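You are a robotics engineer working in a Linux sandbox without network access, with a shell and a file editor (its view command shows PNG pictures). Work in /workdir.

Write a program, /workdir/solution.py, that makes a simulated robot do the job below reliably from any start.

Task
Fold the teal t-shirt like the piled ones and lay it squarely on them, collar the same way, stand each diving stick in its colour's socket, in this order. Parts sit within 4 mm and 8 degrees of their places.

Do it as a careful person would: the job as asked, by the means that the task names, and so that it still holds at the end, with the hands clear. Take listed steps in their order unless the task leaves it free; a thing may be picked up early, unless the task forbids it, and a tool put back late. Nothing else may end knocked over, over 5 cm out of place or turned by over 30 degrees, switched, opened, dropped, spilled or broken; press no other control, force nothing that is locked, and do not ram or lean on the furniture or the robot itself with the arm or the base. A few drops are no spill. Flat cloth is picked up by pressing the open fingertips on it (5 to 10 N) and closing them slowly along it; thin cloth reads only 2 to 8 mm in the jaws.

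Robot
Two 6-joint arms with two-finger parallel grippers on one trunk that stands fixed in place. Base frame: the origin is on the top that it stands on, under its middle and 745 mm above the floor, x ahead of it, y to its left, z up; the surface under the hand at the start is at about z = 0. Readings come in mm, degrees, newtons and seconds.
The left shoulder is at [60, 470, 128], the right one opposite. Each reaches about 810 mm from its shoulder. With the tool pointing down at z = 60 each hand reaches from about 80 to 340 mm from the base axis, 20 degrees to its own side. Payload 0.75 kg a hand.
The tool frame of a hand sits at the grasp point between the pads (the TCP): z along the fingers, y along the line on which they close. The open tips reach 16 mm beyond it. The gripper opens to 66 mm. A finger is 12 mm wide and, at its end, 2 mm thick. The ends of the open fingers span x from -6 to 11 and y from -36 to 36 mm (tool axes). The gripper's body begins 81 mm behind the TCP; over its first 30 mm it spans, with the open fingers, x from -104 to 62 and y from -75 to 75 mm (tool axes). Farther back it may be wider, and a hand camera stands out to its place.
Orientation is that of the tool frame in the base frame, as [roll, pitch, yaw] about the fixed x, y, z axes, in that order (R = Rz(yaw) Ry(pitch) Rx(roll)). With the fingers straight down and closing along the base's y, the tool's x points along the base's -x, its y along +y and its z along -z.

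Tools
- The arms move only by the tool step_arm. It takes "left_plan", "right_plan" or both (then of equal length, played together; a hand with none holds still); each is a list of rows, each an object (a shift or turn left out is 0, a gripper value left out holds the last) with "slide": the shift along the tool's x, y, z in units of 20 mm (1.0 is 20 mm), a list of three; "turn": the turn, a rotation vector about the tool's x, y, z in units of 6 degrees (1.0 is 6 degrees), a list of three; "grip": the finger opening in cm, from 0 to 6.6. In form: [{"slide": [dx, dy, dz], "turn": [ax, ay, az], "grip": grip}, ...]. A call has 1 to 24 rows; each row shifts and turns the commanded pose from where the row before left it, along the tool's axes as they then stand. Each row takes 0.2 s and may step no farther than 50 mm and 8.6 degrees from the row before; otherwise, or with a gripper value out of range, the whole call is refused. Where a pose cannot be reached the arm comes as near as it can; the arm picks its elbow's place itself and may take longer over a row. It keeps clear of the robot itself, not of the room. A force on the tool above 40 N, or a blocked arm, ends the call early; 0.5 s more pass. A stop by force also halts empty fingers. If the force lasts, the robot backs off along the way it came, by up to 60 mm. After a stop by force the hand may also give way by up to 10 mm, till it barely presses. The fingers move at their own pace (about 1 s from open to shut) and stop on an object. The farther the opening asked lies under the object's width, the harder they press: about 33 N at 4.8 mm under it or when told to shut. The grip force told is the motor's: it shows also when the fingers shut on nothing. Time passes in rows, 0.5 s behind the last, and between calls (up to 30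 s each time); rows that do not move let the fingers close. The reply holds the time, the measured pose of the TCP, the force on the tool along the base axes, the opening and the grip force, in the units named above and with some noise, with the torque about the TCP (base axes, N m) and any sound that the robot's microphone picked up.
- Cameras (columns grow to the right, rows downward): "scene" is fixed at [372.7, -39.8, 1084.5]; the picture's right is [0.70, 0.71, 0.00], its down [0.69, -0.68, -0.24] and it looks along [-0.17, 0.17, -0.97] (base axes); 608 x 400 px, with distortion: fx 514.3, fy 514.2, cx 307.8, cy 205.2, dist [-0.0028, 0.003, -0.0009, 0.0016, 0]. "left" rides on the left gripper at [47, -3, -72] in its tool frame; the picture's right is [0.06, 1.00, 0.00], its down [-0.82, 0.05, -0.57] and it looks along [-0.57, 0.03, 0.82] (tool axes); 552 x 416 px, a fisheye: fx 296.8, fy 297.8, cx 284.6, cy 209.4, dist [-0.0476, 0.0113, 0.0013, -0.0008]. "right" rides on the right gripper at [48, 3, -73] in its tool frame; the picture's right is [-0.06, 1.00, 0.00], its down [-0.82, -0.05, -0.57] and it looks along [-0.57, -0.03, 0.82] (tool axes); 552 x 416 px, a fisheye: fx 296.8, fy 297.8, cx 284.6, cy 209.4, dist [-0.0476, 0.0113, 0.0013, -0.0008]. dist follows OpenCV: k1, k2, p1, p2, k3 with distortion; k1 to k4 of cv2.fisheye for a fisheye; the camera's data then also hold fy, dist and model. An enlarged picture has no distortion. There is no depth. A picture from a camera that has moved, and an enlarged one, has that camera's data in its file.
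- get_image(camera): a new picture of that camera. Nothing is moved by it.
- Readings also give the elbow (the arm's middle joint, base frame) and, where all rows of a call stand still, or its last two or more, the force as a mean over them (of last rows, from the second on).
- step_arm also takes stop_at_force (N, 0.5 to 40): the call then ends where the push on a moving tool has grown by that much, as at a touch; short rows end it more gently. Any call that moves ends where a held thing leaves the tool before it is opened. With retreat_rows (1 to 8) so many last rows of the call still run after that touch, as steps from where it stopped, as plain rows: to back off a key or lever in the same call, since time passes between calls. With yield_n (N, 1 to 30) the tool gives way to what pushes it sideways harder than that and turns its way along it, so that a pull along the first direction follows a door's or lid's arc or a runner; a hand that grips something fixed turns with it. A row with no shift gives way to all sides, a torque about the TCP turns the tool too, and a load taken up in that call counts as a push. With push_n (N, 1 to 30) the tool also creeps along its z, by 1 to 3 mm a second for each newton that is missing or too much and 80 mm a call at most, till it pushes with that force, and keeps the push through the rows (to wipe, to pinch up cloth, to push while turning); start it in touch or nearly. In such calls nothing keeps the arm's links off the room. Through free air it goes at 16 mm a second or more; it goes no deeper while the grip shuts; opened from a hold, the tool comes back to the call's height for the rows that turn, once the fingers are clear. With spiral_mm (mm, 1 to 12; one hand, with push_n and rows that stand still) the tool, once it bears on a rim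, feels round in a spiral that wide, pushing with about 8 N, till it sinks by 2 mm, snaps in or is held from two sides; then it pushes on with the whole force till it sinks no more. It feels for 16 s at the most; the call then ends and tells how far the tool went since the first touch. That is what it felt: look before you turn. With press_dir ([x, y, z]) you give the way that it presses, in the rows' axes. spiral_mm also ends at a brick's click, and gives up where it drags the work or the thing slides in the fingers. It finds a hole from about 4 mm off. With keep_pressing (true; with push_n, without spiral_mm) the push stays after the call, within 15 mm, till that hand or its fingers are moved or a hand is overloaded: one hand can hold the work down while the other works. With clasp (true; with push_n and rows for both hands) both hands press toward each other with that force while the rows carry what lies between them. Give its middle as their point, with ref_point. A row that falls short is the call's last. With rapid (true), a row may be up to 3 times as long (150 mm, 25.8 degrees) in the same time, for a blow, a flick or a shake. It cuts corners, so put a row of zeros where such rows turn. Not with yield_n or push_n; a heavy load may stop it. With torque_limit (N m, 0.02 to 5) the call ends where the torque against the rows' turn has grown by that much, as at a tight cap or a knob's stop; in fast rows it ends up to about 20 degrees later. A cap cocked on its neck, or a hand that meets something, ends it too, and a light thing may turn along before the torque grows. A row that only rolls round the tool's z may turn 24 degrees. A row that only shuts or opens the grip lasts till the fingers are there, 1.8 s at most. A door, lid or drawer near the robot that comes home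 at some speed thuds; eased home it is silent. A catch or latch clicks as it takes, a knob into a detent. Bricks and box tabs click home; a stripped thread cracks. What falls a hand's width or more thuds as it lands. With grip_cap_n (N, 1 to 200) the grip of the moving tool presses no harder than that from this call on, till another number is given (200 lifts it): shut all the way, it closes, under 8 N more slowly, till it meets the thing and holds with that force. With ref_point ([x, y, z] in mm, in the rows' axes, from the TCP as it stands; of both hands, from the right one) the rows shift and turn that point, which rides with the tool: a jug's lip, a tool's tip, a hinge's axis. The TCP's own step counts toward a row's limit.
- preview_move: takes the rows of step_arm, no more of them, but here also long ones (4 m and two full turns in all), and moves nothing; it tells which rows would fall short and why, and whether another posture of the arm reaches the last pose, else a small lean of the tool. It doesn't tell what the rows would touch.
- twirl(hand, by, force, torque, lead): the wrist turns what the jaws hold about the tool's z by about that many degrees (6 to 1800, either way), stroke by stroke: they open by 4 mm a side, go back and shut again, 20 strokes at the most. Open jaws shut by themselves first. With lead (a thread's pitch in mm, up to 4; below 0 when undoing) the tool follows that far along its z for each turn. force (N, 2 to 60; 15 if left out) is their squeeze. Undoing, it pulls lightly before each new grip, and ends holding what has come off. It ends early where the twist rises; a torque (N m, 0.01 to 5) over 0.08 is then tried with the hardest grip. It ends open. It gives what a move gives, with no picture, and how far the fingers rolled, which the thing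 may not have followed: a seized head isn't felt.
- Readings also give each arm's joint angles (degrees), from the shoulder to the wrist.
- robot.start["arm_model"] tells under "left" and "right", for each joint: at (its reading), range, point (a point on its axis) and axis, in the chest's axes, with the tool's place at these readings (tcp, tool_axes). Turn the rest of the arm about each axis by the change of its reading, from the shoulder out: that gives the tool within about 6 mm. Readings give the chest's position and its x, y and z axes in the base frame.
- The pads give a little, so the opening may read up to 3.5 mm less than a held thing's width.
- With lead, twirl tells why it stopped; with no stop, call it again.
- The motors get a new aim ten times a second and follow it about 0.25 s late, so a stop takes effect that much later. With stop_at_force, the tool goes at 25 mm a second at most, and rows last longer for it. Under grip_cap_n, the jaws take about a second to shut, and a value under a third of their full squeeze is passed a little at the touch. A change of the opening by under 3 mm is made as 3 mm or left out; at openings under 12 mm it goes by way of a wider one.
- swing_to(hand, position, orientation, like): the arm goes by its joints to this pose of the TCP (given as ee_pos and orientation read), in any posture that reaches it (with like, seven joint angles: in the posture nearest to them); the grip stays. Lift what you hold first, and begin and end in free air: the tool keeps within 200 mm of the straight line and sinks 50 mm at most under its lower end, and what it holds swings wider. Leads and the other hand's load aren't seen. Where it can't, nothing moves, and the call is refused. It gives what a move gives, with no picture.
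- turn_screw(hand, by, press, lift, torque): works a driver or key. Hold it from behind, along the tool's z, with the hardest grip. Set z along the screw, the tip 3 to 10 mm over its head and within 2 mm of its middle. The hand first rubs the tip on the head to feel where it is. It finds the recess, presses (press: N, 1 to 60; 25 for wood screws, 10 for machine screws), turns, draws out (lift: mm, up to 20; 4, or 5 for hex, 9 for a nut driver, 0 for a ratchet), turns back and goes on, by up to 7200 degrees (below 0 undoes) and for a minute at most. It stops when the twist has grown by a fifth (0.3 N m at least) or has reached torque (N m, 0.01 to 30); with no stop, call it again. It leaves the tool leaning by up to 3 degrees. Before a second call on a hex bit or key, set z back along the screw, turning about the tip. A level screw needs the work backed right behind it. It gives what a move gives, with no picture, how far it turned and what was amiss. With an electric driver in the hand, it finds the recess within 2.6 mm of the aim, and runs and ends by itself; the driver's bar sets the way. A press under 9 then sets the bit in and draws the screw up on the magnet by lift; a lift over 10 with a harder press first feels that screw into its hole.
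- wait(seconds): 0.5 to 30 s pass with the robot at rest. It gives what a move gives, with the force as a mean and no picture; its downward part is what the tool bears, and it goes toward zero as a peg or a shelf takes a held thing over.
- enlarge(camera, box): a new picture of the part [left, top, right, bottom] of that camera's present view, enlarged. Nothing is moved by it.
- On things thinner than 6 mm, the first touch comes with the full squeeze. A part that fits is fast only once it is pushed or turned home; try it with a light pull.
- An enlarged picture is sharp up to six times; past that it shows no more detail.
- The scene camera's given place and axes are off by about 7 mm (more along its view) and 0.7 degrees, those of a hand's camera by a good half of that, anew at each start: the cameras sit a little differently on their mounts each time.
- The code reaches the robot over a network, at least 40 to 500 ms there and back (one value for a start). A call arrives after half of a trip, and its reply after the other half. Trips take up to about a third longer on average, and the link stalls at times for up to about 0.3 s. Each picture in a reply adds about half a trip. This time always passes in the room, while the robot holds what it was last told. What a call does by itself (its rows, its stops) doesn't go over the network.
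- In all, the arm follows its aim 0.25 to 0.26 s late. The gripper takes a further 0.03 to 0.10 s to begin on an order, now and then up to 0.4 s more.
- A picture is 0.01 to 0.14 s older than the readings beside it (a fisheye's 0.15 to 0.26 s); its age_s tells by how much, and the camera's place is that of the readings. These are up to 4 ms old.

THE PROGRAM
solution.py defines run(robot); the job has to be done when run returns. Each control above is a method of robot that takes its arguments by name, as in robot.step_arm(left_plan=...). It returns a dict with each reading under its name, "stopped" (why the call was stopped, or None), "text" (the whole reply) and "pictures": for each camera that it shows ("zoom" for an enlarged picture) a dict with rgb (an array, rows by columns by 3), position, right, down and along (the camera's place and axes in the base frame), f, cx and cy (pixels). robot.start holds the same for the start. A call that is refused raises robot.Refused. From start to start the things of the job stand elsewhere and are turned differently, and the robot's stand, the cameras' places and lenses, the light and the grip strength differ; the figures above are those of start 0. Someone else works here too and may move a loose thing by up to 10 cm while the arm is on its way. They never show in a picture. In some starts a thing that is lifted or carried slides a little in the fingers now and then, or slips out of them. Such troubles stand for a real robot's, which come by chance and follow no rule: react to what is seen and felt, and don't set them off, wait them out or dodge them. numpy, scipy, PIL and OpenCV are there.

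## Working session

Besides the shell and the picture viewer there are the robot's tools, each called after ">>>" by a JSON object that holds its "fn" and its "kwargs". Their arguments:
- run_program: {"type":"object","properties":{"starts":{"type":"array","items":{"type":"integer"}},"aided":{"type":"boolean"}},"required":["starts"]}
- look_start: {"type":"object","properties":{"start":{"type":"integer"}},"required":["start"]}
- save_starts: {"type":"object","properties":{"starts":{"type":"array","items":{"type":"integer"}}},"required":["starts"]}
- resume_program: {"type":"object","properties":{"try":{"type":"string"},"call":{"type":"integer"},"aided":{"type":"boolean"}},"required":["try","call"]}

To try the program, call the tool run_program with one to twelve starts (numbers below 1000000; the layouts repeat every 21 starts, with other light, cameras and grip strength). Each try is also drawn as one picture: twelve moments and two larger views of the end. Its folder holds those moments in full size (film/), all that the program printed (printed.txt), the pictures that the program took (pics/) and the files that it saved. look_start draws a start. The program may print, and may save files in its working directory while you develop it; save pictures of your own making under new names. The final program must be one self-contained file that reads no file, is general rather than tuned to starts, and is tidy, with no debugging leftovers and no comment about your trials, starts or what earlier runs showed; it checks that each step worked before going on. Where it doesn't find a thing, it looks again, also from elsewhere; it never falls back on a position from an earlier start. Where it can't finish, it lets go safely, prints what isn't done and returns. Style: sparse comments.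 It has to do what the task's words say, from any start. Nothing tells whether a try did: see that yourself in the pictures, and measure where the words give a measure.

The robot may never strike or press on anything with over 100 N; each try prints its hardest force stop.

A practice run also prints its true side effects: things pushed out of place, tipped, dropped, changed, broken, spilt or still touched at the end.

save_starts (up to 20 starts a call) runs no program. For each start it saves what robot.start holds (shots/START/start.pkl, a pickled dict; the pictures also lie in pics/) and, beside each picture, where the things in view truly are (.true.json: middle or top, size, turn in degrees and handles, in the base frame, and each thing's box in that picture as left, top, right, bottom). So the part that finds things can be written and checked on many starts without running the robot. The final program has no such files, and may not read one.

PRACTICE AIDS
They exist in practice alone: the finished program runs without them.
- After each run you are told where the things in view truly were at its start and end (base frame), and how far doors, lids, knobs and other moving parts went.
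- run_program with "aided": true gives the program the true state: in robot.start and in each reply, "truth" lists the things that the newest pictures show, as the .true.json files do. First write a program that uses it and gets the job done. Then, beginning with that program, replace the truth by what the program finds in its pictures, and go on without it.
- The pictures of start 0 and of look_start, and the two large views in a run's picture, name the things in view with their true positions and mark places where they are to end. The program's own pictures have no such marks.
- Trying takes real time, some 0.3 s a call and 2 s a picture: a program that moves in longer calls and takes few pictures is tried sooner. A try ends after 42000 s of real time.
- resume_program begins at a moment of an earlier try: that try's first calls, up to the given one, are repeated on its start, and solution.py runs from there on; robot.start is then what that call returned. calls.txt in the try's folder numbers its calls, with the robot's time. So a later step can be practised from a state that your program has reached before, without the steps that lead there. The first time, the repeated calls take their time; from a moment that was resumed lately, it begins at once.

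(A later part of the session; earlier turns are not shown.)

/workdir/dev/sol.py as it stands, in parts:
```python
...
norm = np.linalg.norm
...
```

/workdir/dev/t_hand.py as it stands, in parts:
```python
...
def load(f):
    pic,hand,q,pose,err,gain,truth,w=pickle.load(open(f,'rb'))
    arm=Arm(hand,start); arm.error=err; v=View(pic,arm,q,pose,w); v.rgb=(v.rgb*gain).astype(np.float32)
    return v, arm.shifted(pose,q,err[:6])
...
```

```bash
cd /workdir/dev; cat src/a_core.py
```

```text
"""Fold the teal t-shirt onto the pile, then stand the diving sticks in their sockets.

Lengths are in mm, angles in degrees, places in the robot's base frame.
"""
import itertools
import time

import cv2
import numpy as np
from scipy.ndimage import map_coordinates
from scipy.optimize import least_squares
from scipy.spatial.distance import cdist
from scipy.spatial.transform import Rotation
import os, pickle  #D


class Trouble(Exception):
    """A step that could not be carried out."""


# ---------------------------------------------------------------- geometry

def vec(*v):
    return np.array(v[0] if len(v) == 1 else v, float)


UP = vec(0, 0, 1)
TOOL = vec([[0, 0, 1], [0, 1, 0], [-1, 0, 0]])
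TIP, CAMERA = 16.0, vec(47, 0, -72)
norm = np.linalg.norm


def unit(v):
    return vec(v) / (norm(v) + 1e-12)


def at(p, z):
    return vec(p[0], p[1], z)


def heading(v):
    return np.degrees(np.arctan2(v[1], v[0]))


def bearing(angle):
    return vec(np.cos(np.radians(angle)), np.sin(np.radians(angle)))


def left_of(v):
    return vec(-v[1], v[0])


def wrap(angle, period=360):
    return (angle + period / 2) % period - period / 2


def spin(axis, angle):
    c, s = np.cos(np.radians(angle)), np.sin(np.radians(angle))
    if axis == "x":
        return np.array([[1, 0, 0], [0, c, -s], [0, s, c]])
    if axis == "y":
        return np.array([[c, 0, s], [0, 1, 0], [-s, 0, c]])
    return np.array([[c, -s, 0], [s, c, 0], [0, 0, 1]])


def turned(rotvec):
    return cv2.Rodrigues(np.radians(rotvec))[0]


def turn_between(a, b):
    """Rotation vector from frame a to frame b, in the axes of a."""
    return np.degrees(cv2.Rodrigues(a.T @ b)[0].ravel())


def aim(azimuth, dip, roll=0.0):
    """Tool frame pointing to an azimuth and below level; at roll 0 the camera is underneath."""
    return spin("z", azimuth) @ spin("y", dip) @ spin("x", roll) @ TOOL


def blend(a, b, t):
    return a[0] + (b[0] - a[0]) * t, a[1] @ turned(turn_between(a[1], b[1]) * t)


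def along_path(poses, t):
    i = min(int(t * (len(poses) - 1)), len(poses) - 2)
    return blend(poses[i], poses[i + 1], t * (len(poses) - 1) - i)


def by_tips(tips, frame):
    return vec(tips) - frame[:, 2] * TIP, frame


def tips_of(pose):
    return pose[0] + pose[1][:, 2] * TIP


class Frame:
    """A place and a direction on the table; s runs along the direction and w to its left."""

    def __init__(self, origin, angle):
        self.origin, self.angle = vec(origin[:2]), float(angle)
        self.axes = vec(bearing(angle), bearing(angle + 90))

    def place(self, s, w):
        return self.origin + vec(s, w) @ self.axes

    def places(self, points):
        return self.origin + vec(points) @ self.axes

    def local(self, points):
        return (vec(points)[..., :2] - self.origin) @ self.axes.T


# ---------------------------------------------------------------- arms

def clearance(pose, points, opening):
    """Least distance of the points from the gripper's body and fingers."""
    x, y, z = ((points - pose[0]) @ pose[1]).T
    y, back = np.abs(y), np.clip(-z + TIP, 0, 97) / 97
    body = np.maximum.reduce([-104 - x, x - 62, y - 75, z + 81, -260 - z])
    camera = np.maximum.reduce([np.abs(x - 47) - 18, y - 20, np.abs(z + 76) - 16])
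    fingers = np.maximum.reduce([np.abs(x - 2) - 9 - 16 * back, y - opening / 2 - 3 - 40 * back,
                                 opening / 2 - 8 - y, z - TIP, -81 - z])
    return min(body.min(), camera.min(), fingers.min() + 8)


HULL = vec([(x, y, z) for z in (-81, -125) for x in (-104, -50, 5, 62) for y in (-75, -38, 0, 38, 75)
            if x in (-104, 62) or abs(y) == 75]
           + [(x * i + 2, y * j, z) for x, y, z in ((10, 32, -20), (15, 50, -55), (50, 50, -200))
              for i in (1, -1) for j in (1, -1)] + [(65, 20, -64), (65, -20, -64)])


def hull_of(places, frames):
    return places[..., None, :] + HULL @ np.swapaxes(frames, -1, -2)


class Arm:
    """Kinematics of one arm. `error` holds its joint offsets and its camera's mounting error."""

    UPPER, FORE, HAND, BEND = 305.9, 300.0, 199.7, 11.3
    LOW = vec(-172, -101, 6, -172, -101, -172)
    HIGH = vec(172, 67, 174, 172, 122, 172)
    LEEWAY = sorted(itertools.product(range(-60, 61, 4), range(-80, 81, 10)), key=lambda o: abs(o[0]) + abs(o[1]))

    def __init__(self, name, start):
        self.name = name
        self.shoulder = vec(start["chest position"]) + start["arm_model"][name]["point"][1]
        self.mirror = np.diag([1.0, -1.0 if name == "left" else 1.0, 1.0])
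        self.error = np.zeros(12)

    def forward(self, q):
        base, lean = spin("z", q[0]), np.radians(q[1] + self.BEND)
        fore = base @ spin("y", q[1] + q[2] - 90)
        frame = fore @ spin("x", q[3]) @ spin("y", q[4]) @ spin("x", q[5]) @ TOOL
        p = base @ vec(np.sin(lean), 0, np.cos(lean)) * self.UPPER
        p += fore[:, 0] * self.FORE + frame[:, 2] * self.HAND
        return self.shoulder + self.mirror @ p, self.mirror @ frame @ self.mirror

    def solve(self, places, frames):
        """Joint angles of stacked poses with the wrist bent either way, and which of these are in range."""
        frames = self.mirror @ frames @ self.mirror
        x, y, z = ((places - self.shoulder) @ self.mirror - frames[..., 2] * self.HAND).T
        r, waist = np.hypot(x, y), np.arctan2(y, x)
        d = np.hypot(r, z)
        lean = np.arctan2(r, z) - np.arccos(np.clip(
            (self.UPPER ** 2 + d * d - self.FORE ** 2) / (2 * self.UPPER * d), -1, 1))
        rise = np.arctan2(z - self.UPPER * np.cos(lean), r - self.UPPER * np.sin(lean))
        cw, sw, cr, sr = np.cos(waist), np.sin(waist), np.cos(rise), np.sin(rise)
        fore = vec([[cw * cr, sw * cr, sr], [-sw, cw, 0 * r], [-cw * sr, -sw * sr, cr]]).transpose(2, 0, 1)
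        m = (fore @ frames @ TOOL.T).transpose(1, 2, 0)
        lean -= np.radians(self.BEND)
        q = np.degrees([[waist, lean, np.pi / 2 - lean - rise, np.arctan2(s * m[1, 0], -s * m[2, 0]),
                         s * np.arccos(np.clip(m[0, 0], -1, 1)), np.arctan2(s * m[0, 1], s * m[0, 2])]
                        for s in (1, -1)]).transpose(0, 2, 1)
        return q, ((q >= self.LOW) & (q <= self.HIGH)).all(2) & (110 < d) & (d < self.UPPER + self.FORE - 9) & (r > 60)

    def inverse(self, pose, near=np.zeros(6)):
        q, ok = self.solve(pose[0][None], pose[1][None])
        return min(q[ok], key=lambda q: np.abs(q - near)[3:] @ [2, 1, 1], default=None)

    def shifted(self, pose, q, offsets):
        """A pose that rides on the tool at joint angles q, once these are changed by offsets."""
        (p0, f0), (p1, f1) = self.forward(q), self.forward(q + offsets)
        return p1 + f1 @ f0.T @ (pose[0] - p0), f1 @ f0.T @ pose[1]

    def toward(self, p):
        return heading(vec(p[:2]) - self.shoulder[:2])

    def distance(self, p):
        return norm(vec(p[:2]) - self.shoulder[:2])

    def comfortable(self, places, frames):
        """Joint angles of stacked poses, and which of them leave some room at every joint."""
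        q, ok = self.solve(places, frames)
        plain = np.abs(q[..., 3]).argmin(0), np.arange(len(places))
        q, ok = q[plain], ok[plain]
        _, _, elbow, roll, bend, twist = np.abs(q).T
        return q, ok & (elbow < 166) & (bend < 118) & (twist < 160) & ((bend > 18) | (roll < 8))

    def room(self, places, frames):
        """How far the hand and the forearm keep from the mast, and the hand from the arm's own foot."""
        hull = hull_of(places, frames)
        mast = norm(hull[..., :2], axis=-1) - np.where(hull[..., 2] < 130, 48, 22)
        foot = norm(hull[..., :2] - self.shoulder[:2], axis=-1) - np.where(hull[..., 2] < 200, 62, 0)
        tips, body = ((places + frames[..., 2] * z - at(self.shoulder, 0))[..., None, :] for z in (TIP, -100))
        spare = np.minimum(norm(body[..., :2], axis=-1) - 170 - np.minimum(norm((tips - body)[..., :2], axis=-1) / 2, 27),
                           norm(tips[..., :2], axis=-1) - 145)
        low = 8 + 2 * spare + 3 * np.maximum(body[..., 2] - 155, 0)
        wrist = (places - frames[..., 2] * self.HAND - self.shoulder)[..., None, :2]
        forearm = norm(self.shoulder[:2] + wrist * np.linspace(0.6, 1, 11)[:, None], axis=-1) - 60
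        return np.concatenate([mast, foot, low, forearm], -1).min(-1)

    def easy(self, pose, room=40):
        q, ok = self.comfortable(pose[0][None], pose[1][None])
        return ok[0] and q[0, 0] < 88 and self.room(*pose) > room

    def reaches(self, pose):
        out = at(bearing(self.toward(pose[0])), 0)
        return self.inverse((pose[0] - out * 10, pose[1])) is not None and self.room(pose[0] + out * 10, pose[1]) > 0

    def nearest(self, pose, near):
        """The pose itself or, out of reach, one that leans and shifts as little as it must; and its joints."""
        out = at(bearing(self.toward(pose[0])), 0)
        for lean, shift in self.LEEWAY:
            option = pose[0] + out * shift, turned(np.cross(UP, out) * lean) @ pose[1]
            q = self.inverse(option, near)
            if q is not None:
                return option, q
        raise Trouble(f"the {self.name} hand cannot reach {pose[0].round()}")

    def route(self, q, start, end):
        """Poses from start to end: straight where the joints and the mast allow it, else in a bow or by the joints."""
        steps = np.linspace(0, 1, int(4 + norm(end[0] - start[0]) / 20 + norm(turn_between(start[1], end[1])) / 5))[1:]
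        places, frames = (vec(part) for part in zip(*(blend(start, end, t) for t in steps)))
        needed = min(30, self.room(*start) - 4, self.room(*end) - 4)
        for bow in (0, 50, 100, 150):
            bowed = places + np.outer(np.sin(steps * np.pi), (bow, 0, 0))
            if self.room(bowed, frames).min() < needed:
                continue
            now = q
            for i, (options, ok) in enumerate(zip(*(np.swapaxes(a, 0, 1) for a in self.solve(bowed, frames)))):
                step = min(options[ok], key=lambda o: np.abs(o - now).max(), default=None)
                if step is not None and (np.abs(step - now).max() < 30 or max(abs(now[4]), abs(step[4])) < 12):
                    now = step
                elif i > 1:
                    break
            else:
                return list(zip(bowed, frames)), now
        goal = self.nearest(end, q)[1]
        return [self.forward(q + (goal - q) * t) for t in np.linspace(0, 1, 31)[1:]], goal


# ---------------------------------------------------------------- pictures

WOOD = vec(155, 125, 90)
COLOURS = {  # hue range, least saturation
    "pink": (315, 352, 0.33), "red": (354, 373, 0.55), "yellow": (38, 62, 0.60),
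    "green": (85, 145, 0.33), "blue": (215, 245, 0.35), "purple": (255, 300, 0.35),
    "teal": (160, 208, 0.27),
}
FINGER = vec([3, 30, 19], [12, 30, 19], [12, 38, 19], [18, 80, -45], [-20, 85, -81], [-20, 33, -65], [-8, 30, 0])


class Grid:
    """A top view's raster: rows run along x, columns along y."""

    def __init__(self, low, high, step):
        self.low, self.step = vec(low[:2]), step
        self.xy = np.stack(np.meshgrid(np.arange(low[0], high[0], step), np.arange(low[1], high[1], step),
                                       indexing="ij"), -1)
        self.shape = self.xy.shape[:2]

    def places(self, pixels):
        return self.low + vec(pixels).reshape(-1, 2)[:, ::-1] * self.step

    def pixels(self, places):
        return (((vec(places)[..., :2] - self.low) / self.step)[..., ::-1]).round().astype(np.int32)

    def fill(self, polygon):
        return cv2.fillPoly(np.zeros(self.shape, np.uint8), [self.pixels(polygon)], 1) > 0

    def disc(self, diameter):
        return cv2.getStructuringElement(cv2.MORPH_ELLIPSE, (int(diameter / self.step) | 1,) * 2)

    def outlines(self, mask):
        found = cv2.findContours(mask.astype(np.uint8), cv2.RETR_EXTERNAL, cv2.CHAIN_APPROX_NONE)[0]
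        return [self.places(c) for c in sorted(found, key=cv2.contourArea, reverse=True)]


class View:
    """A hand camera's picture, with the fingers masked out."""

    def __init__(self, picture, arm, q, tool, opening=66):
        self.picture, self.arm, self.q = picture, arm, q
        self.given = vec(picture["position"]), np.column_stack([picture[k] for k in ("right", "down", "along")])
        self.clear = np.zeros(picture["rgb"].shape[:2], np.uint8)
        cv2.circle(self.clear, (round(picture["cx"]), round(picture["cy"])), round(picture["f"]), 1, -1)
        self.clear[[0, -1]] = self.clear[:, [0, -1]] = 0
        edge = np.vstack([np.linspace(a, b, 8) for a, b in zip(FINGER, np.roll(FINGER, -1, 0))])
        edge[:, 1] -= (66 - opening) / 2
        for side in (1, -1):
            outline = self.pixels(tool[0] + (edge * [1, side, 1]) @ tool[1].T, self.given)
            cv2.fillPoly(self.clear, [outline.round().astype(np.int32)], 0)
        self.rgb = picture["rgb"].astype(np.float32)

    def pose(self, error=None):
        error = self.arm.error if error is None else error
        p, frame = self.arm.shifted(self.given, self.q, error[:6])
        return p + frame @ error[6:9], frame @ turned(error[9:])

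    def pixels(self, points, pose=None):
        p, frame = pose or self.pose()
        x, y, z = ((vec(points).reshape(-1, 3) - p) @ frame).T
        r = np.hypot(x, y) + 1e-9
        angle = np.minimum(np.arctan2(r, z), 1.7)
        scale = angle * np.polyval([*self.picture["dist"][3::-1], 1], angle ** 2) / r
        return np.column_stack([x * scale * self.picture["f"] + self.picture["cx"],
                                y * scale * self.picture["fy"] + self.picture["cy"]])

    def sample(self, points):
        """The colours seen at a raster of places, and which of them are in sight."""
        uv = self.pixels(points).astype(np.float32).reshape(*points.shape[:2], 2)
        return (cv2.remap(self.rgb, uv, None, cv2.INTER_LINEAR),
                cv2.remap(self.clear, uv, None, cv2.INTER_NEAREST) > 0)

    def top(self, grid, z):
        return self.sample(np.dstack([grid.xy, np.full(grid.shape, z)]))

    def balance(self, gain):
        """White-balance on the table's wood, or with the given gain where little of it shows."""
        rgb, seen = self.top(Grid((120, -700), (500, 600), 10), 0)
        hue, saturation, value = cv2.cvtColor(rgb, cv2.COLOR_RGB2HSV).transpose(2, 0, 1)
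        wood = seen & (np.abs(hue - 32) < 12) & (np.abs(saturation - 0.42) < 0.2) & (value > 20) & (value < 250)
        if wood.sum() > 300:
            gain = WOOD / np.median(rgb[wood], 0)
        self.rgb = (self.rgb * gain).astype(np.float32)
        return gain


def coloured(rgb, name, strictness=1.0):
    hue, saturation, value = cv2.cvtColor(rgb, cv2.COLOR_RGB2HSV).transpose(2, 0, 1)
    low, high, least = COLOURS[name]
    return ((hue - low) % 360 < high - low) & (saturation > least * strictness) & (value > 22)


def tidy(mask, grid, specks, gaps):
    mask = cv2.morphologyEx(mask.astype(np.uint8), cv2.MORPH_OPEN, grid.disc(specks))
    return cv2.morphologyEx(mask, cv2.MORPH_CLOSE, grid.disc(gaps)) > 0


def measure(outline):
    """Middle, long direction, length, width and area of an outline's convex hull."""
    hull = cv2.convexHull(outline.astype(np.float32))
    m = cv2.moments(hull)
    if m["m00"] < 1:
        return outline[0], vec(1, 0), 0.0, 0.0, 0.0
    along = bearing(heading((m["mu20"] - m["mu02"], 2 * m["mu11"])) / 2)
    return (vec(m["m10"], m["m01"]) / m["m00"], along, np.ptp(outline @ along),
            np.ptp(outline @ left_of(along)), m["m00"])


# ---------------------------------------------------------------- robot

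class Rig:
    """Moves the hands and takes pictures. Poses are true ones, corrected by the arms' calibration."""

    def __init__(self, robot):
        self.robot, self.last, self.started = robot, robot.start, time.time()
        self.arms = {name: Arm(name, robot.start) for name in ("left", "right")}
        self.gain = {name: np.ones(3) for name in self.arms}
        self.calls, self.t0, self.truth = 0, time.time(), {t['name']: t for t in robot.start.get('truth', [])}  #D

    def log(self, *a):  #D
        with open('log.txt', 'a') as f:  #D
            print(f'[{self.calls} t={self.last["t"]} r={time.time() - self.t0:.0f}]', *[np.round(x, 1).tolist() if isinstance(x, (np.ndarray, float)) else x for x in a], file=f)  #D

    def state(self, tag, hands=('left', 'right')):  #D
        self.log(tag, *[f"{h[0]}:{tips_of(self.pose(h)).round().astype(int).tolist()} F{self.force(h).round().astype(int).tolist()} w{self.width(h)} g{self.last[h + '_grasp_force']}" for h in hands], (self.last['stopped'] or '')[:200])  #D

    def joints(self, hand):
        return np.delete(vec(self.last[hand + "_joint angles"]), 2)

    def read_pose(self, hand):
        roll, pitch, yaw = self.last[hand + "_orientation"]
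        return vec(self.last[hand + "_ee_pos"]), spin("z", yaw) @ spin("y", pitch) @ spin("x", roll)

    def pose(self, hand):
        arm = self.arms[hand]
        return arm.shifted(self.read_pose(hand), self.joints(hand), arm.error[:6])

    def tips(self, hand):
        return tips_of(self.pose(hand))

    def width(self, hand):
        return self.last[hand + "_width"]

    def force(self, hand):
        return vec(self.last[hand + "_contact_force"])

    def step(self, plans, **options):
        """Play rows; tells whether they ran to their end."""
        self.last = self.robot.step_arm(**{hand + "_plan": rows for hand, rows in plans.items()}, **options)
        self.calls += 1  #D
        self.truth.update({t['name']: t for t in self.last.get('truth', [])})  #D
        if self.last["stopped"]: self.state('STOP', plans)  #D
        return not self.last["stopped"]

    def move(self, left=None, right=None, stride=47, rest=0):
        """Take the hands, in step, through their waypoints (place, frame[, opening]); tells whether they got there."""
        ways = {h: w if isinstance(w, list) else [w] for h, w in (("left", left), ("right", right)) if w is not None}
        if not ways:
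            return True
        for hand in ways:
            self.unlock(hand)
        start, tracks, openings, share = {h: self.read_pose(h) for h in ways}, {}, {}, np.linspace(0, 1, 25)[1:]
        for hand, points in ways.items():
            arm, q, track = self.arms[hand], self.joints(hand), [start[hand]]
            for point in points:
                end, goal = arm.nearest(point[:2], q)
                if norm(end[0] - point[0]) + norm(turn_between(end[1], point[1])) > 5: self.log('   nudged', hand, point[0], end[0], norm(turn_between(end[1], point[1])))  #D
                path, q = arm.route(q, track[-1], arm.shifted(end, goal, -arm.error[:6]))
                track += [along_path(track[-1:] + path, t) for t in share]
            tracks[hand], openings[hand] = track, [point[2:] for point in points]
        cost = np.max([[max(norm(a[0] - b[0]) / stride, norm(turn_between(a[1], b[1])) / 8.0, 1e-5)
                        for a, b in zip(track, track[1:])] for track in tracks.values()], 0)
        spent = np.r_[0, np.cumsum(cost)]
        times = np.interp(np.linspace(0, spent[-1], int(spent[-1]) + 2)[1:], spent, np.linspace(0, 1, len(spent)))
        plans = {}
        for hand, track in tracks.items():
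            poses = [start[hand]] + [along_path(track, t) for t in times]
            plans[hand] = [row(a[1].T @ (b[0] - a[0]), turn_between(a[1], b[1]),
                               *openings[hand][int(t * len(openings[hand]) - 1e-6)])
                           for a, b, t in zip(poses, poses[1:], times)] + [row()] * rest
        for i in range(0, len(times) + rest, 24):
            done, t = self.step({hand: rows[i:i + 24] for hand, rows in plans.items()}), times[min(i + 23, len(times) - 1)]
            if not done or any(norm(self.read_pose(h)[0] - along_path(track, t)[0]) > 55 for h, track in tracks.items()):
                self.log('SHORT', i, len(times), [(self.read_pose(h)[0] - along_path(track, t)[0]).round().tolist() for h, track in tracks.items()], self.last.get('text', '')[:900].replace('\n', ' '))  #D
                return False
        return True

    def unlock(self, hand):
        """An elbow that has snapped straight only comes free in a move by the joints."""
        arm, q = self.arms[hand], self.joints(hand)
        if q[2] < arm.BEND - 3:
            self.log('UNLOCK', hand, q)  #D
            q[1:3] = q[1] - 35, 55
            place, frame = arm.forward(q)
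            self.last = self.robot.swing_to(hand=hand, position=place.tolist(), like=np.insert(q, 2, 0).tolist(),
                                            orientation=Rotation.from_matrix(frame).as_euler("xyz", True).tolist())

    def settle(self, tolerance, tries, **goals):
        """Make up for the joints' sag and friction."""
        for _ in range(tries):
            off = {h: goal[:2] for h, goal in goals.items() if norm(self.pose(h)[0] - goal[0]) > tolerance}
            if not off or not self.move(**off):
                break

    def grip(self, hands, opening, rows=3):
        return self.step({h: [row(opening=opening)] * rows for h in hands})

    def look(self, hand):
        r = self.robot.get_image(camera=hand)  #D
        self.calls += 1  #D
        self.truth.update({t['name']: t for t in r.get('truth', [])})  #D
        picture = r["pictures"][hand]  #D
        picture = self.robot.get_image(camera=hand)["pictures"][hand]  #F
        view = View(picture, self.arms[hand], self.joints(hand), self.read_pose(hand), self.width(hand))
        self.gain[hand] = view.balance(self.gain[hand])
        pickle.dump((picture, hand, self.joints(hand), self.read_pose(hand), self.arms[hand].error, self.gain[hand], self.truth, self.width(hand)), open(f'v{self.calls:03d}.pkl', 'wb'))  #D
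        return view


def row(slide=(0, 0, 0.02), turn=(0, 0, 0), opening=None):
    step = {"slide": [float(x) / 20 for x in slide], "turn": [float(x) / 6 for x in turn]}
    return step if opening is None else {**step, "grip": float(opening) / 10}


def viewing_pose(arm, target, distance, swing=0.0, slant=0.0, roll=0.0):
    """Tool pose that has the target in the part of the picture that the fingers leave free.

    The line of sight leans by slant from the vertical, away from the shoulder turned by swing.
    """
    azimuth = arm.toward(target) + swing
    sight = aim(azimuth, 90 - slant, roll)
    frame = sight @ spin("y", 15)
    return vec(target) - sight[:, 2] * distance - frame @ CAMERA, frame
```

```bash
cd /workdir/runs; for s in 254 264; do echo == $s; grep -E "ATTEMPT|FETCH|fetched|DRAW OUT|DIAGONAL|HEM |TRANSFER|RESULT|UPSET|TROUBLE|STOP|NEARER|HALF" 026_start$s/log.txt | cut -c1-230; done; cat /workdir/dev/t_seq.py | head -40
```

```text
== 254
[43 t=89.8 r=336] ATTEMPT 0
[43 t=89.8 r=336] DRAW OUT right [399.6, -521.5] -66.7 lead None collar 3.3593051 [0, 0] over False flipped False
[57 t=120.3 r=988] DIAGONAL [436.5, -64.5] [336.2, -495.8] 401.6
[76 t=157.8 r=1601] FETCH [102.0, -208.9] [62.0, 132.9] to [164.0, -76.0] 42.0
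[82 t=169.7 r=1803] STOP r:[107, -214, 72] F[0, 1, 2] w0.0 g9.7 stopped in row 3 (right hand): the held thing left the tool; the commanded pose is now the measured one
[84 t=172.8 r=1811] UPSET the shirt slipped out of the fingers
[92 t=184.6 r=1847] FETCH [100.7, -208.3] [63.3, 132.3] to [164.0, -76.0] 42.0
[106 t=208.1 r=2170]   fetched [17.6, 83.1]
[106 t=208.1 r=2170] HEM [143.6, -84.6] [151.2, -350.8] 266.3 half 139.0
[169 t=326.6 r=4223] NEARER [22.4, 21.6] [41.2, -35.3] 37.8 to [77.7, -257.7] 1.3 [40, 8, 10, 13, 3, 3, 30, 10]
[182 t=347.4 r=4522] NEARER [12.9, 16.1] [66.7, -12.7] 42.2 to [65.8, -224.6] -6.9 [109, 9, -15, -7, 30, 5, 30, 29]
[194 t=366.9 r=4876] HALF [17.6, 23.9] [49.9, -23.4] to [381.4, 375.1] shift -13.7
[213 t=411.0 r=5692] TRANSFER size 236.4 188.5 angle -3.0
[247 t=480.1 r=7091] RESULT size [242.2, 264.0] overhang far,left,near,right [16.4, 52.8, 10.8, 3.5] angle -22.0 shape l,w,fill,collar,turn,sun,crease inf place [406.4, -15.8, 275.0] 4.935106
[252 t=488.9 r=7114] ATTEMPT 1
[252 t=488.9 r=7114] DRAW OUT right [113.2, -1.2] 163.5 lead [110.4, -1.6] collar 3.938612 [0, 0] over True flipped True
[264 t=513.3 r=7557] DIAGONAL [451.1, -85.3] [414.8, -487.2] 373.3
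[283 t=550.1 r=8111] FETCH [118.2, -229.4] [13.8, 25.4] to [132.0, -204.0] 0.0
[296 t=572.0 r=8318]   fetched [25.6, 20.0]
[296 t=572.0 r=8318] HEM [102.7, -216.0] [233.6, -459.3] 276.3 half 128.0
[359 t=687.0 r=10000] NEARER [25.6, 34.2] [31.3, -46.2] 57.5 to [74.9, -265.8] 3.2 [32, 9, 23, 17, -2, 4, 19, 9]
[373 t=712.5 r=10222] NEARER [22.9, 34.4] [48.5, -29.5] 28.3 to [67.1, -236.8] -4.1 [97, 8, -1, 2, 19, 5, 15, 30]
[384 t=730.5 r=10417] HALF [21.0, 19.5] [45.3, -31.3] to [378.0, 379.5] shift 2.8
[407 t=778.9 r=10976] TRANSFER size 223.0 161.1 angle -0.8
[436 t=845.4 r=11778] RESULT size [242.5, 158.7] overhang far,left,near,right [10.6, -1.7, 2.7, -29.7] angle -6.0 shape l,w,fill,collar,turn,sun,crease [61.4, 137.8, 106.2, 48.6, 21.0, 96.1, 75.9] place [81.7, 134.9, 75.0] 3.69073
[441 t=854.2 r=11800] TROUBLE the t-shirt does not lie neatly on the pile
== 264
[43 t=82.2 r=317] ATTEMPT 0
[43 t=82.2 r=317] DRAW OUT right [338.2, -473.2] -70.3 lead None collar 3.6345258 [0, 0] over False flipped False
[55 t=107.7 r=854] DIAGONAL [427.8, -88.6] [335.9, -532.0] 412.2
[74 t=142.4 r=1426] FETCH [70.5, -237.6] [85.5, 113.6] to [156.0, -124.0] 42.0
[100 t=185.1 r=1833]   fetched [13.0, 41.2]
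[100 t=185.1 r=1833] HEM [140.9, -133.4] [218.7, -417.6] 294.6 half 135.5
[164 t=293.3 r=3902] NEARER [11.4, 5.7] [49.9, -49.8] 48.8 to [128.6, -291.9] 14.4 [4, 11, 27, 52, -3, 1, 8, 29]
[175 t=311.1 r=4139] NEARER [19.3, 15.5] [9.4, -57.8] 44.8 to [124.9, -293.9] 14.5 [2, 11, 30, 50, -6, 3, -4, 40]
[186 t=332.6 r=4497] HALF [24.6, 23.0] [46.0, -25.3] to [374.4, 376.0] shift 6.3
[209 t=376.0 r=5252] TRANSFER size 206.9 195.8 angle -2.2
[236 t=433.5 r=6301] RESULT size [228.9, 233.4] overhang far,left,near,right [-7.7, 40.5, 8.3, 8.0] angle 9.0 shape l,w,fill,collar,turn,sun,crease [0.5, 201.7, 104.1, 121.0, 16.3, 206.1, 252.4] place [311.4, 35.1, 112.5] 3.153306
[241 t=441.5 r=6324] ATTEMPT 1
[241 t=441.5 r=6324] DRAW OUT right [90.4, -97.3] -165.1 lead [88.0, -100.9] collar 3.153306 [0, 0] over True flipped True
[253 t=464.5 r=6741] DIAGONAL [412.9, -112.3] [412.9, -534.1] 391.6
[272 t=499.4 r=7295] FETCH [81.3, -212.0] [82.7, 96.0] to [164.0, -116.0] 42.0
[285 t=521.2 r=7578]   fetched [11.8, 51.8]
[285 t=521.2 r=7578] HEM [148.3, -121.7] [194.1, -395.4] 277.5 half 135.5
[347 t=635.1 r=9599] NEARER [67.4, 35.8] [89.4, -16.4] 14.8 to [99.3, -287.3] 8.1 [12, 0, 40, 57, 2, -4, 10, 35]
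[358 t=657.3 r=9932] HALF [56.6, 56.3] [45.2, -59.4] to [342.4, 342.7] shift 7.1
[379 t=697.7 r=10378] TRANSFER size 209.8 188.3 angle -11.9
[408 t=750.4 r=11054] RESULT size [216.9, 199.5] overhang far,left,near,right [-3.8, 2.7, 0.5, 9.6] angle 7.0 shape l,w,fill,collar,turn,sun,crease inf place [74.1, 17.5, 87.5] 3.5322876
[413 t=758.3 r=11073] TROUBLE the t-shirt does not lie neatly on the pile
"""t_seq.py N RUN:start:attempt.. : every survey of a spread, with true corners (hem b blue, hem a white, sleeve a green, sleeve b yellow, neck magenta) and pinches"""
import sys,glob,re,ast,os; sys.path.insert(0,'/workdir/dev')
from sv import *
def crop(f,marks,label,k=1.95):
    rgb,o,t,z=read(f)[:4]; c=(o.max(0)+o.min(0))/2
    g=np.stack(np.meshgrid(np.arange(-290,290,k),np.arange(-290,290,k),indexing='ij'),-1)
    px=((c+g-DESK.low)/2).astype(np.float32)
    im=(cv2.remap(rgb,px[...,::-1].copy(),None,cv2.INTER_CUBIC)[...,::-1]*1.5).clip(0,255).astype(np.uint8).copy()
    P=lambda q:(int((q[1]-c[1]+290)/k),int((q[0]-c[0]+290)/k))
    if t:
        for q,col in zip(t['own_corners']+[t['neck']],[(255,0,0),(255,255,255),(0,255,0),(0,255,255),(255,0,255)]): cv2.circle(im,P(q),5,col,2)
    for q in marks: cv2.drawMarker(im,P(q),(0,0,255),cv2.MARKER_CROSS,12,2)
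    cv2.putText(im,label,(2,14),0,.5,(0,0,255),2); return im
N=int(sys.argv[1]); rows=[]
for a in sys.argv[2:]:
    run,k,att,*skip=a.split(':'); d=f'/workdir/runs/{run}_start{k}'; L=open(d+'/log.txt').read().split('\n'); on=False; ims=[]
    for i,l in enumerate(L):
        if '] ATTEMPT' in l: on=l.split('ATTEMPT')[1].split()[0]==att
        if '] survey' in l and '] pile' not in L[i+1]: f=f'{d}/s{int(l[1:].split()[0]):03d}.pkl'
        m=re.search(r'\] (DRAW|FETCH|DIAGONAL|HEM|FOLD 1|TROUBLE) ',l)
        if on and m:
            sh=[]
            for x in L[i:i+16]:
                if 'carried' in x: break
                y=re.search(r'shut.*? [lr]:(\[.*?\]).* w(\S+)',x)
                if y: sh.append((ast.literal_eval(y[1]),y[2]))
            ims.append(crop(f,[s[0] for s in sh] if m[1]!='FOLD 1' else [],f'{k} {m[1][:4]} '+' '.join(s[1] for s in sh)))
            if m[1] in('FOLD 1','TROUBLE'): on=False
    ims=ims[int(skip[0]) if skip else 0:][:N]; rows.append(np.hstack(ims+[ims[0]*0]*(N-len(ims))))
cv2.imwrite('/tmp/a.png',np.vstack(rows))
```

```bash
cd /workdir/dev; cat > t_white.py <<'EOF'
import sys,glob,pickle,numpy as np,re
for d in sorted(glob.glob(f'/workdir/runs/{sys.argv[1]}_start*')):
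    last=None; out=[]
    for f in sorted(glob.glob(d+'/v*.pkl'),key=lambda f:int(re.findall(r'v(\d+)\.pkl',f)[0])):
        tr=pickle.load(open(f,'rb'))[6]
        t=tr.get('folded white t-shirt')
        if not t: continue
        c=np.array(t.get('centre') or t.get('top')); 
        key=(c[:2],t.get('turn') or t.get('yaw'))
        if last is None: first=key
        if last is None or np.linalg.norm(key[0]-last[0])>5:
            out.append((re.findall(r'v(\d+)\.pkl',f)[0],(key[0]-first[0]).round().astype(int).tolist(),key[1])); last=key
    print(d[-3:],out)
print(t)
EOF
python t_white.py 026
```

```text
252 [('003', [0, 0], 79.0)]
253 [('003', [0, 0], 94.0)]
254 [('003', [0, 0], 76.0), ('235', [-1, 18], 80.0), ('424', [-3, 24], 82.0)]
255 [('003', [0, 0], 94.0)]
257 [('003', [0, 0], 113.0)]
259 [('003', [0, 0], 86.0)]
261 [('003', [0, 0], 82.0)]
263 [('003', [0, 0], 123.0)]
264 [('003', [0, 0], 109.0), ('203', [9, 4], 110.0), ('226', [19, -17], 116.0), ('318', [22, -11], 115.0), ('373', [56, -38], 117.0), ('396', [72, -53], 117.0)]
266 [('003', [0, 0], 93.0)]
269 [('003', [0, 0], 97.0)]
270 [('003', [0, 0], 74.0)]
{'name': 'folded white t-shirt', 'centre': [204.0, 67.0, 31.0], 'size': [189.0, 229.0, 21.0], 'yaw': 74.0, 'tilt': 0, 'foot_top_z': [21.0, 42.0]}
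```

```bash
cd /workdir/runs; awk -F'[][ ]' '$2>=164 && $2<=226' 026_start264/log.txt | grep -v "TRUE" | cut -c1-260; head -12 026_start264/log.txt | cut -c1-200; grep -E "\] (pile|lane)" 026_start264/log.txt | cut -c1-200
```

```text
[164 t=293.3 r=3902] survey right 2 area 66472 cut 0
[164 t=293.3 r=3902]   follow None None 3.6619396
[164 t=293.3 r=3902]   sides [(81, -71), (84, -76), (74, -80), (63, -81), (71, -81), (77, -78), (89, -74), (97, -68), (97, -67)] s -10.7 426.8
[164 t=293.3 r=3902] NEARER [11.4, 5.7] [49.9, -49.8] 48.8 to [128.6, -291.9] 14.4 [4, 11, 27, 52, -3, 1, 8, 29]
[164 t=293.3 r=3902]   plan right cost 0.8 far 182 dips [80, 80, 80, 80, 80] trail 1
[166 t=297.1 r=3913]   hover right [-9.2, 71.1, -46.5] edge off -2.0 shift [1.6, 2.4]
[167 t=298.5 r=3921]    want right [178.8, -328.8, 3.6] at [176.5, -325.3, 8.6]
[168 t=301.0 r=3986] shut r:[181, -328, 3] F[0, 1, 9] w3.0 g16.4 
[169 t=303.6 r=4056] carried r:[152, -288, 23] F[1, 2, 5] w2.7 g15.1 
[169 t=303.6 r=4056]    goal [151.1, -286.1, 18.0] off [0.5, -1.9, 4.7]
[175 t=311.1 r=4138] survey right 2 area 61648 cut 0
[175 t=311.1 r=4138]   follow None None 3.7658646
[175 t=311.1 r=4138]   sides [(26, -73), (40, -82), (51, -88), (55, -89), (60, -89), (65, -88), (74, -86), (81, -83), (85, -83)] s -10.1 434.8
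[175 t=311.1 r=4139] NEARER [19.3, 15.5] [9.4, -57.8] 44.8 to [124.9, -293.9] 14.5 [2, 11, 30, 50, -6, 3, -4, 40]
[175 t=311.1 r=4139]   plan right cost 1.0 far 175 dips [80, 80, 80, 80, 80] trail 0
[177 t=314.6 r=4149]   hover right [-7.0, 72.5, -32.7] edge off 2.0 shift [0.0, 0.0]
[178 t=316.0 r=4159]    want right [144.0, -317.0, 3.6] at [146.1, -314.3, 5.9]
[179 t=318.4 r=4220] shut r:[148, -314, 4] F[3, 1, 12] w4.5 g19.8 
[180 t=320.9 r=4292] carried r:[146, -291, 21] F[2, 1, 5] w3.3 g33.0 
[180 t=320.9 r=4292]    goal [149.0, -287.6, 18.0] off [-3.4, -3.5, 2.9]
[186 t=332.6 r=4497] survey right 2 area 60988 cut 0
[186 t=332.6 r=4497]   follow [431.4, -20.9] -2.7 3.015533
[186 t=332.6 r=4497]   sides [(38, -59), (51, -72), (61, -80), (55, -84), (61, -88), (66, -88), (74, -88), (79, -84), (82, -85)] s -9.9 430.6
[186 t=332.6 r=4497] HALF [24.6, 23.0] [46.0, -25.3] to [374.4, 376.0] shift 6.3
[186 t=332.6 r=4497]   plan left cost 348.4 far 738 dips [44, 44, 44, 44, 38, 38, 38, 38, 35, 35, 35, 35] trail -9
[186 t=332.6 r=4497]   plan right cost 122.2 far 172 dips [44, 30, 35, 50, 50, 50, 50, 50, 50, 50, 50, 41] trail 21
[188 t=337.6 r=4510]   hover right [27.7, 86.6, -151.3] edge off 2.0 shift [0.6, -0.6]
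[190 t=341.4 r=4521]   hover left [-11.7, 34.4, 22.0] edge off 2.0 shift [0.0, 0.0]
[191 t=342.7 r=4533]    want left [145.7, -262.6, 8.5] at [144.0, -267.5, 20.3]
[192 t=345.4 r=4625] shut l:[144, -267, 18] F[-2, 8, 8] w2.7 g3.3 
[193 t=346.4 r=4662] shut anew l:[144, -267, 18] F[2, -20, 9] w2.7 g4.1 
[194 t=347.5 r=4701] shut anew l:[144, -267, 18] F[1, -17, 11] w2.7 g3.4 
[194 t=347.5 r=4701]    want right [162.6, -332.6, 8.5] at [166.0, -333.3, 10.0]
[195 t=348.5 r=4735] shut r:[166, -333, 10] F[10, -2, 9] w33.9 g0.1 
[196 t=349.9 r=4792] shut again r:[164, -330, 10] F[8, 2, 8] w2.4 g33.2 
[197 t=354.8 r=4980] carried l:[479, -170, 19] F[-16, 18, 6] w1.8 g33.2 r:[496, -241, 19] F[-19, -4, 3] w2.1 g32.9 
[198 t=355.7 r=5026]    goal [482.7, -168.7, 24.0] [502.2, -237.3, 24.0] off [-3.0, -1.0, -4.7] [-0.2, -0.1, -0.4]
[199 t=357.8 r=5128]    nudged left [515.8, -143.8, 28.6] [515.8, -143.8, 28.6] 8.0
[199 t=357.8 r=5128]    nudged right [557.4, -250.0, 75.6] [557.4, -250.0, 75.6] 12.0
[199 t=357.8 r=5128]    nudged right [573.2, -266.2, 160.0] [573.2, -266.2, 160.0] 24.0
[205 t=368.0 r=5231] survey right 2 area 33280 cut 0
[205 t=368.0 r=5231]   follow [432.0, 7.5] -2.8 3.1505191
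[205 t=368.0 r=5231]   sides [(93, -67), (122, -65), (119, -64), (112, -61)] s 227.0 429.2
[208 t=373.6 r=5246] survey left 1 area 37484 cut 0
[208 t=373.6 r=5246] pile [216.7, -75.6] 19.0 211.8 180.7 {'name': 'folded white t-shirt', 'centre': [216.0, -70.0, 31.0], 'size': [189.0, 229.0, 21.0], 'yaw': 110.0, 'tilt': 0, 'foot_top_z': [21.0, 42.0]}
[209 t=376.0 r=5252] TRANSFER size 206.9 195.8 angle -2.2
[209 t=376.0 r=5253]   plan left cost 197.0 far 718 dips [48, 39, 37, 25, 25, 23, 37, 40, 55, 50, 50, 50, 39, 39, 50, 50, 50, 62, 62, 49] trail 36
[209 t=376.0 r=5254]   plan right cost 21.0 far 370 dips [57, 62, 70, 70, 70, 70, 70, 70, 70, 70, 70, 70, 70, 70, 70, 70, 70, 70, 70, 62] trail 20
[209 t=376.0 r=5254]   plan left cost 195.4 far 718 dips [48, 39, 37, 25, 25, 23, 37, 40, 55, 50, 50, 50, 39, 39, 50, 50, 50, 62, 62, 49] trail 36
[209 t=376.0 r=5255]   plan right cost 20.8 far 370 dips [57, 62, 70, 70, 70, 70, 70, 70, 70, 70, 70, 70, 70, 70, 70, 70, 70, 70, 70, 62] trail 20
[209 t=376.0 r=5255]   plan left cost 192.8 far 718 dips [48, 39, 37, 25, 25, 23, 37, 40, 55, 50, 50, 50, 50, 50, 50, 50, 50, 62, 62, 49] trail 36
[209 t=376.0 r=5256]   plan right cost 20.7 far 370 dips [57, 62, 70, 70, 70, 70, 70, 70, 70, 70, 70, 70, 70, 70, 70, 70, 70, 70, 70, 62] trail 20
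[209 t=376.0 r=5256]   grips [-182.0, -182.4] [55.8, -56.8] free [176.0, 176.4] costs [218.0, 241.2, 263.6]
[209 t=376.0 r=5256]   plan left cost 197.0 far 718 dips [48, 39, 37, 25, 25, 23, 37, 40, 55, 50, 50, 50, 39, 39, 50, 50, 50, 62, 62, 49] trail 36
[209 t=376.0 r=5257]   plan right cost 21.0 far 370 dips [57, 62, 70, 70, 70, 70, 70, 70, 70, 70, 70, 70, 70, 70, 70, 70, 70, 70, 70, 62] trail 20
[211 t=383.0 r=5275]   hover right [38.7, 52.7, 23.1] edge off 2.0 shift [0.3, 1.0]
[213 t=387.0 r=5286]   hover left [12.5, 40.7, 119.3] edge off 2.0 shift [-1.5, -1.5]
[214 t=388.5 r=5303]    want left [358.5, -183.5, 18.4] at [356.8, -189.5, 32.4]
[215 t=391.3 r=5416] shut l:[356, -187, 22] F[0, -1, 9] w7.5 g25.5 
[215 t=391.3 r=5416]    want right [384.0, -291.0, 16.5] at [384.2, -290.8, 17.7]
[216 t=394.0 r=5563] shut r:[388, -286, 8] F[-1, 1, 11] w8.1 g24.3 
[218 t=401.8 r=5895] carried l:[66, -56, 202] F[1, -4, 5] w6.9 g23.5 r:[89, -165, 200] F[1, 13, 4] w6.9 g21.1 
[219 t=402.6 r=5921]    goal [59.3, -56.1, 203.0] [89.0, -164.6, 203.4] off [3.1, -0.6, -4.2] [0.1, -0.8, -3.2]
[220 t=405.9 r=6049] carried l:[263, 1, 64] F[-9, 8, 1] w6.6 g23.2 r:[296, -102, 68] F[-12, -6, -1] w7.2 g20.7 
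[221 t=406.9 r=6095]    goal [271.5, 2.0, 66.0] [301.7, -106.4, 66.0] off [-2.6, -1.7, 0.3] [-1.7, 0.9, 0.6]
[31 t=47.1 r=233] calibrated {'left': 55, 'right': 56} [0.9, 0.1, 0.1, -2.3, 0.3, -3.3, 0.3, -2.4, -0.4, -0.2, -0.1, 0.0] [-0.2, 0.3, -0.5, 0.6, 0.4, -0.3, -1.7, -1.2, -0.5, 0.2, -0.2, -0.1] res 0.4
[31 t=47.1 r=233]   mark errors [[-2, -1, 1], [-3, 1, 3], [-3, 0, 1], [-3, -1, 0], [-2, 0, 4], [-2, 0, 4], [-1, -2, 0], [-3, -2, 0], [-1, -2, 0], [-2, -2, 0], [-3, -2, 0], [-2, -2, 0]]
[36 t=74.1 r=292] survey left 2 area 37548 cut 0
[36 t=74.1 r=292] pile [207.1, -79.3] 18.3 212.7 180.3 {'name': 'folded white t-shirt', 'centre': [207.0, -74.0, 31.0], 'size': [189.0, 229.0, 21.0], 'yaw': 109.0, 'tilt': 0, 'foot_top_z': [21.0, 42.0
[38 t=75.6 r=297] survey left 1 area 37520 cut 0
[38 t=75.6 r=297] pile [207.1, -79.1] 18.9 212.0 180.6 {'name': 'folded white t-shirt', 'centre': [207.0, -74.0, 31.0], 'size': [189.0, 229.0, 21.0], 'yaw': 109.0, 'tilt': 0, 'foot_top_z': [21.0, 42.0
[43 t=82.2 r=315] survey right 2 area 33572 cut 0
[43 t=82.2 r=315]    TRUE [[272, -337, 1], [311, -392, 1], [335, -426, 5], [219, -274, 1]] [300.0, -457.0, 1.0] {'top_z': 73.0, 'lies_open': 0.24}
[43 t=82.2 r=316] lane [170.0, -320.0] 18.0 edge 564.0 [50, 19, -18, 12, 13, -9, 49, -24, -3, 49, 102, 63]
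[43 t=82.2 r=316] bed [410.0, -120.0] 80.0 [70, 48, 51, 95, 104, 39, 42, 40]
[43 t=82.2 r=317] slant [260.0, -425.0] 65.0 [106, 16, 83, -6, 154, -7, 32, 118, 7, 39, 44, 39]
[43 t=82.2 r=317] ATTEMPT 0
[36 t=74.1 r=292] pile [207.1, -79.3] 18.3 212.7 180.3 {'name': 'folded white t-shirt', 'centre': [207.0, -74.0, 31.0], 'size': [189.0, 229.0, 21.0], 'yaw': 109.0, 'tilt': 0, 'foot_top_z': [21.0, 42.0
[38 t=75.6 r=297] pile [207.1, -79.1] 18.9 212.0 180.6 {'name': 'folded white t-shirt', 'centre': [207.0, -74.0, 31.0], 'size': [189.0, 229.0, 21.0], 'yaw': 109.0, 'tilt': 0, 'foot_top_z': [21.0, 42.0
[43 t=82.2 r=316] lane [170.0, -320.0] 18.0 edge 564.0 [50, 19, -18, 12, 13, -9, 49, -24, -3, 49, 102, 63]
[208 t=373.6 r=5246] pile [216.7, -75.6] 19.0 211.8 180.7 {'name': 'folded white t-shirt', 'centre': [216.0, -70.0, 31.0], 'size': [189.0, 229.0, 21.0], 'yaw': 110.0, 'tilt': 0, 'foot_top_z': [21.0, 4
[378 t=695.3 r=10373] pile [265.0, -117.1] 26.1 213.7 180.9 {'name': 'folded white t-shirt', 'centre': [263.0, -112.0, 31.0], 'size': [189.0, 229.0, 21.0], 'yaw': 117.0, 'tilt': 0, 'foot_top_z': [21.0
```

```bash
cd /workdir/runs; ls 026_start264 | head -20; ls 026_start264/film; cat /workdir/dev/t_stage.py | head -30
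```

```text
calls.txt
film
film.png
log.txt
pics
printed.txt
s036.pkl
s038.pkl
s043.pkl
s055.pkl
s074.pkl
s087.pkl
s099.pkl
s126.pkl
s144.pkl
s164.pkl
s175.pkl
s186.pkl
s205.pkl
s208.pkl
00_0s.png
01_31s.png
02_74s.png
03_116s.png
04_147s.png
05_185s.png
06_236s.png
07_297s.png
08_374s.png
09_514s.png
10_639s.png
11_762s.png
"""t_stage.py RUN:start:attempt.. : surveys from the flat shirt to the pile"""
import sys,glob,re,ast,os; sys.path.insert(0,'/workdir/dev')
from sv import *
def crop(f,label,R,k):
    rgb,o,t,z=read(f)[:4]; c=(o.max(0)+o.min(0))/2
    g=np.stack(np.meshgrid(np.linspace(-R,R,330),np.linspace(-R,R,330),indexing='ij'),-1); k=2*R/330
    px=((c+g-DESK.low)/2).astype(np.float32)
    im=(cv2.remap(rgb,px[...,::-1].copy(),None,cv2.INTER_CUBIC)[...,::-1]*1.6).clip(0,255).astype(np.uint8).copy()
    P=lambda q:(int((q[1]-c[1]+R)/k),int((q[0]-c[0]+R)/k))
    if t:
        for q,col in zip(t['own_corners']+[t['neck']],[(255,0,0),(255,255,255),(0,255,0),(0,255,255),(255,0,255)]): cv2.circle(im,P(q),4,col,1)
    cv2.putText(im,label,(2,14),0,.5,(0,0,255),2); return im
rows=[]
for a in sys.argv[1:]:
    run,k,att=a.split(':'); d=f'/workdir/runs/{run}_start{k}'; L=open(d+'/log.txt').read().split('\n'); on=False; ims={}
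    for i,l in enumerate(L):
        if '] ATTEMPT' in l: on=l.split('ATTEMPT')[1].split()[0]==att
        if '] survey' in l and '] pile' not in L[i+1]: f=f'{d}/s{int(l[1:].split()[0]):03d}.pkl'
        m=re.search(r'\] +(body|sleeves|HALF|TRANSFER|RESULT) ',l)
        if on and m: ims[m[1]]=(f,f'{k}.{att} {m[1]}',{'body':290,'sleeves':260,'HALF':240}.get(m[1],170),1)
    r=[crop(*ims[n]) if n in ims else np.zeros((330,330,3),np.uint8) for n in('body','sleeves','HALF','TRANSFER','RESULT')]
    rows.append(np.hstack(r))
cv2.imwrite('/tmp/a.png',np.vstack(rows))
```

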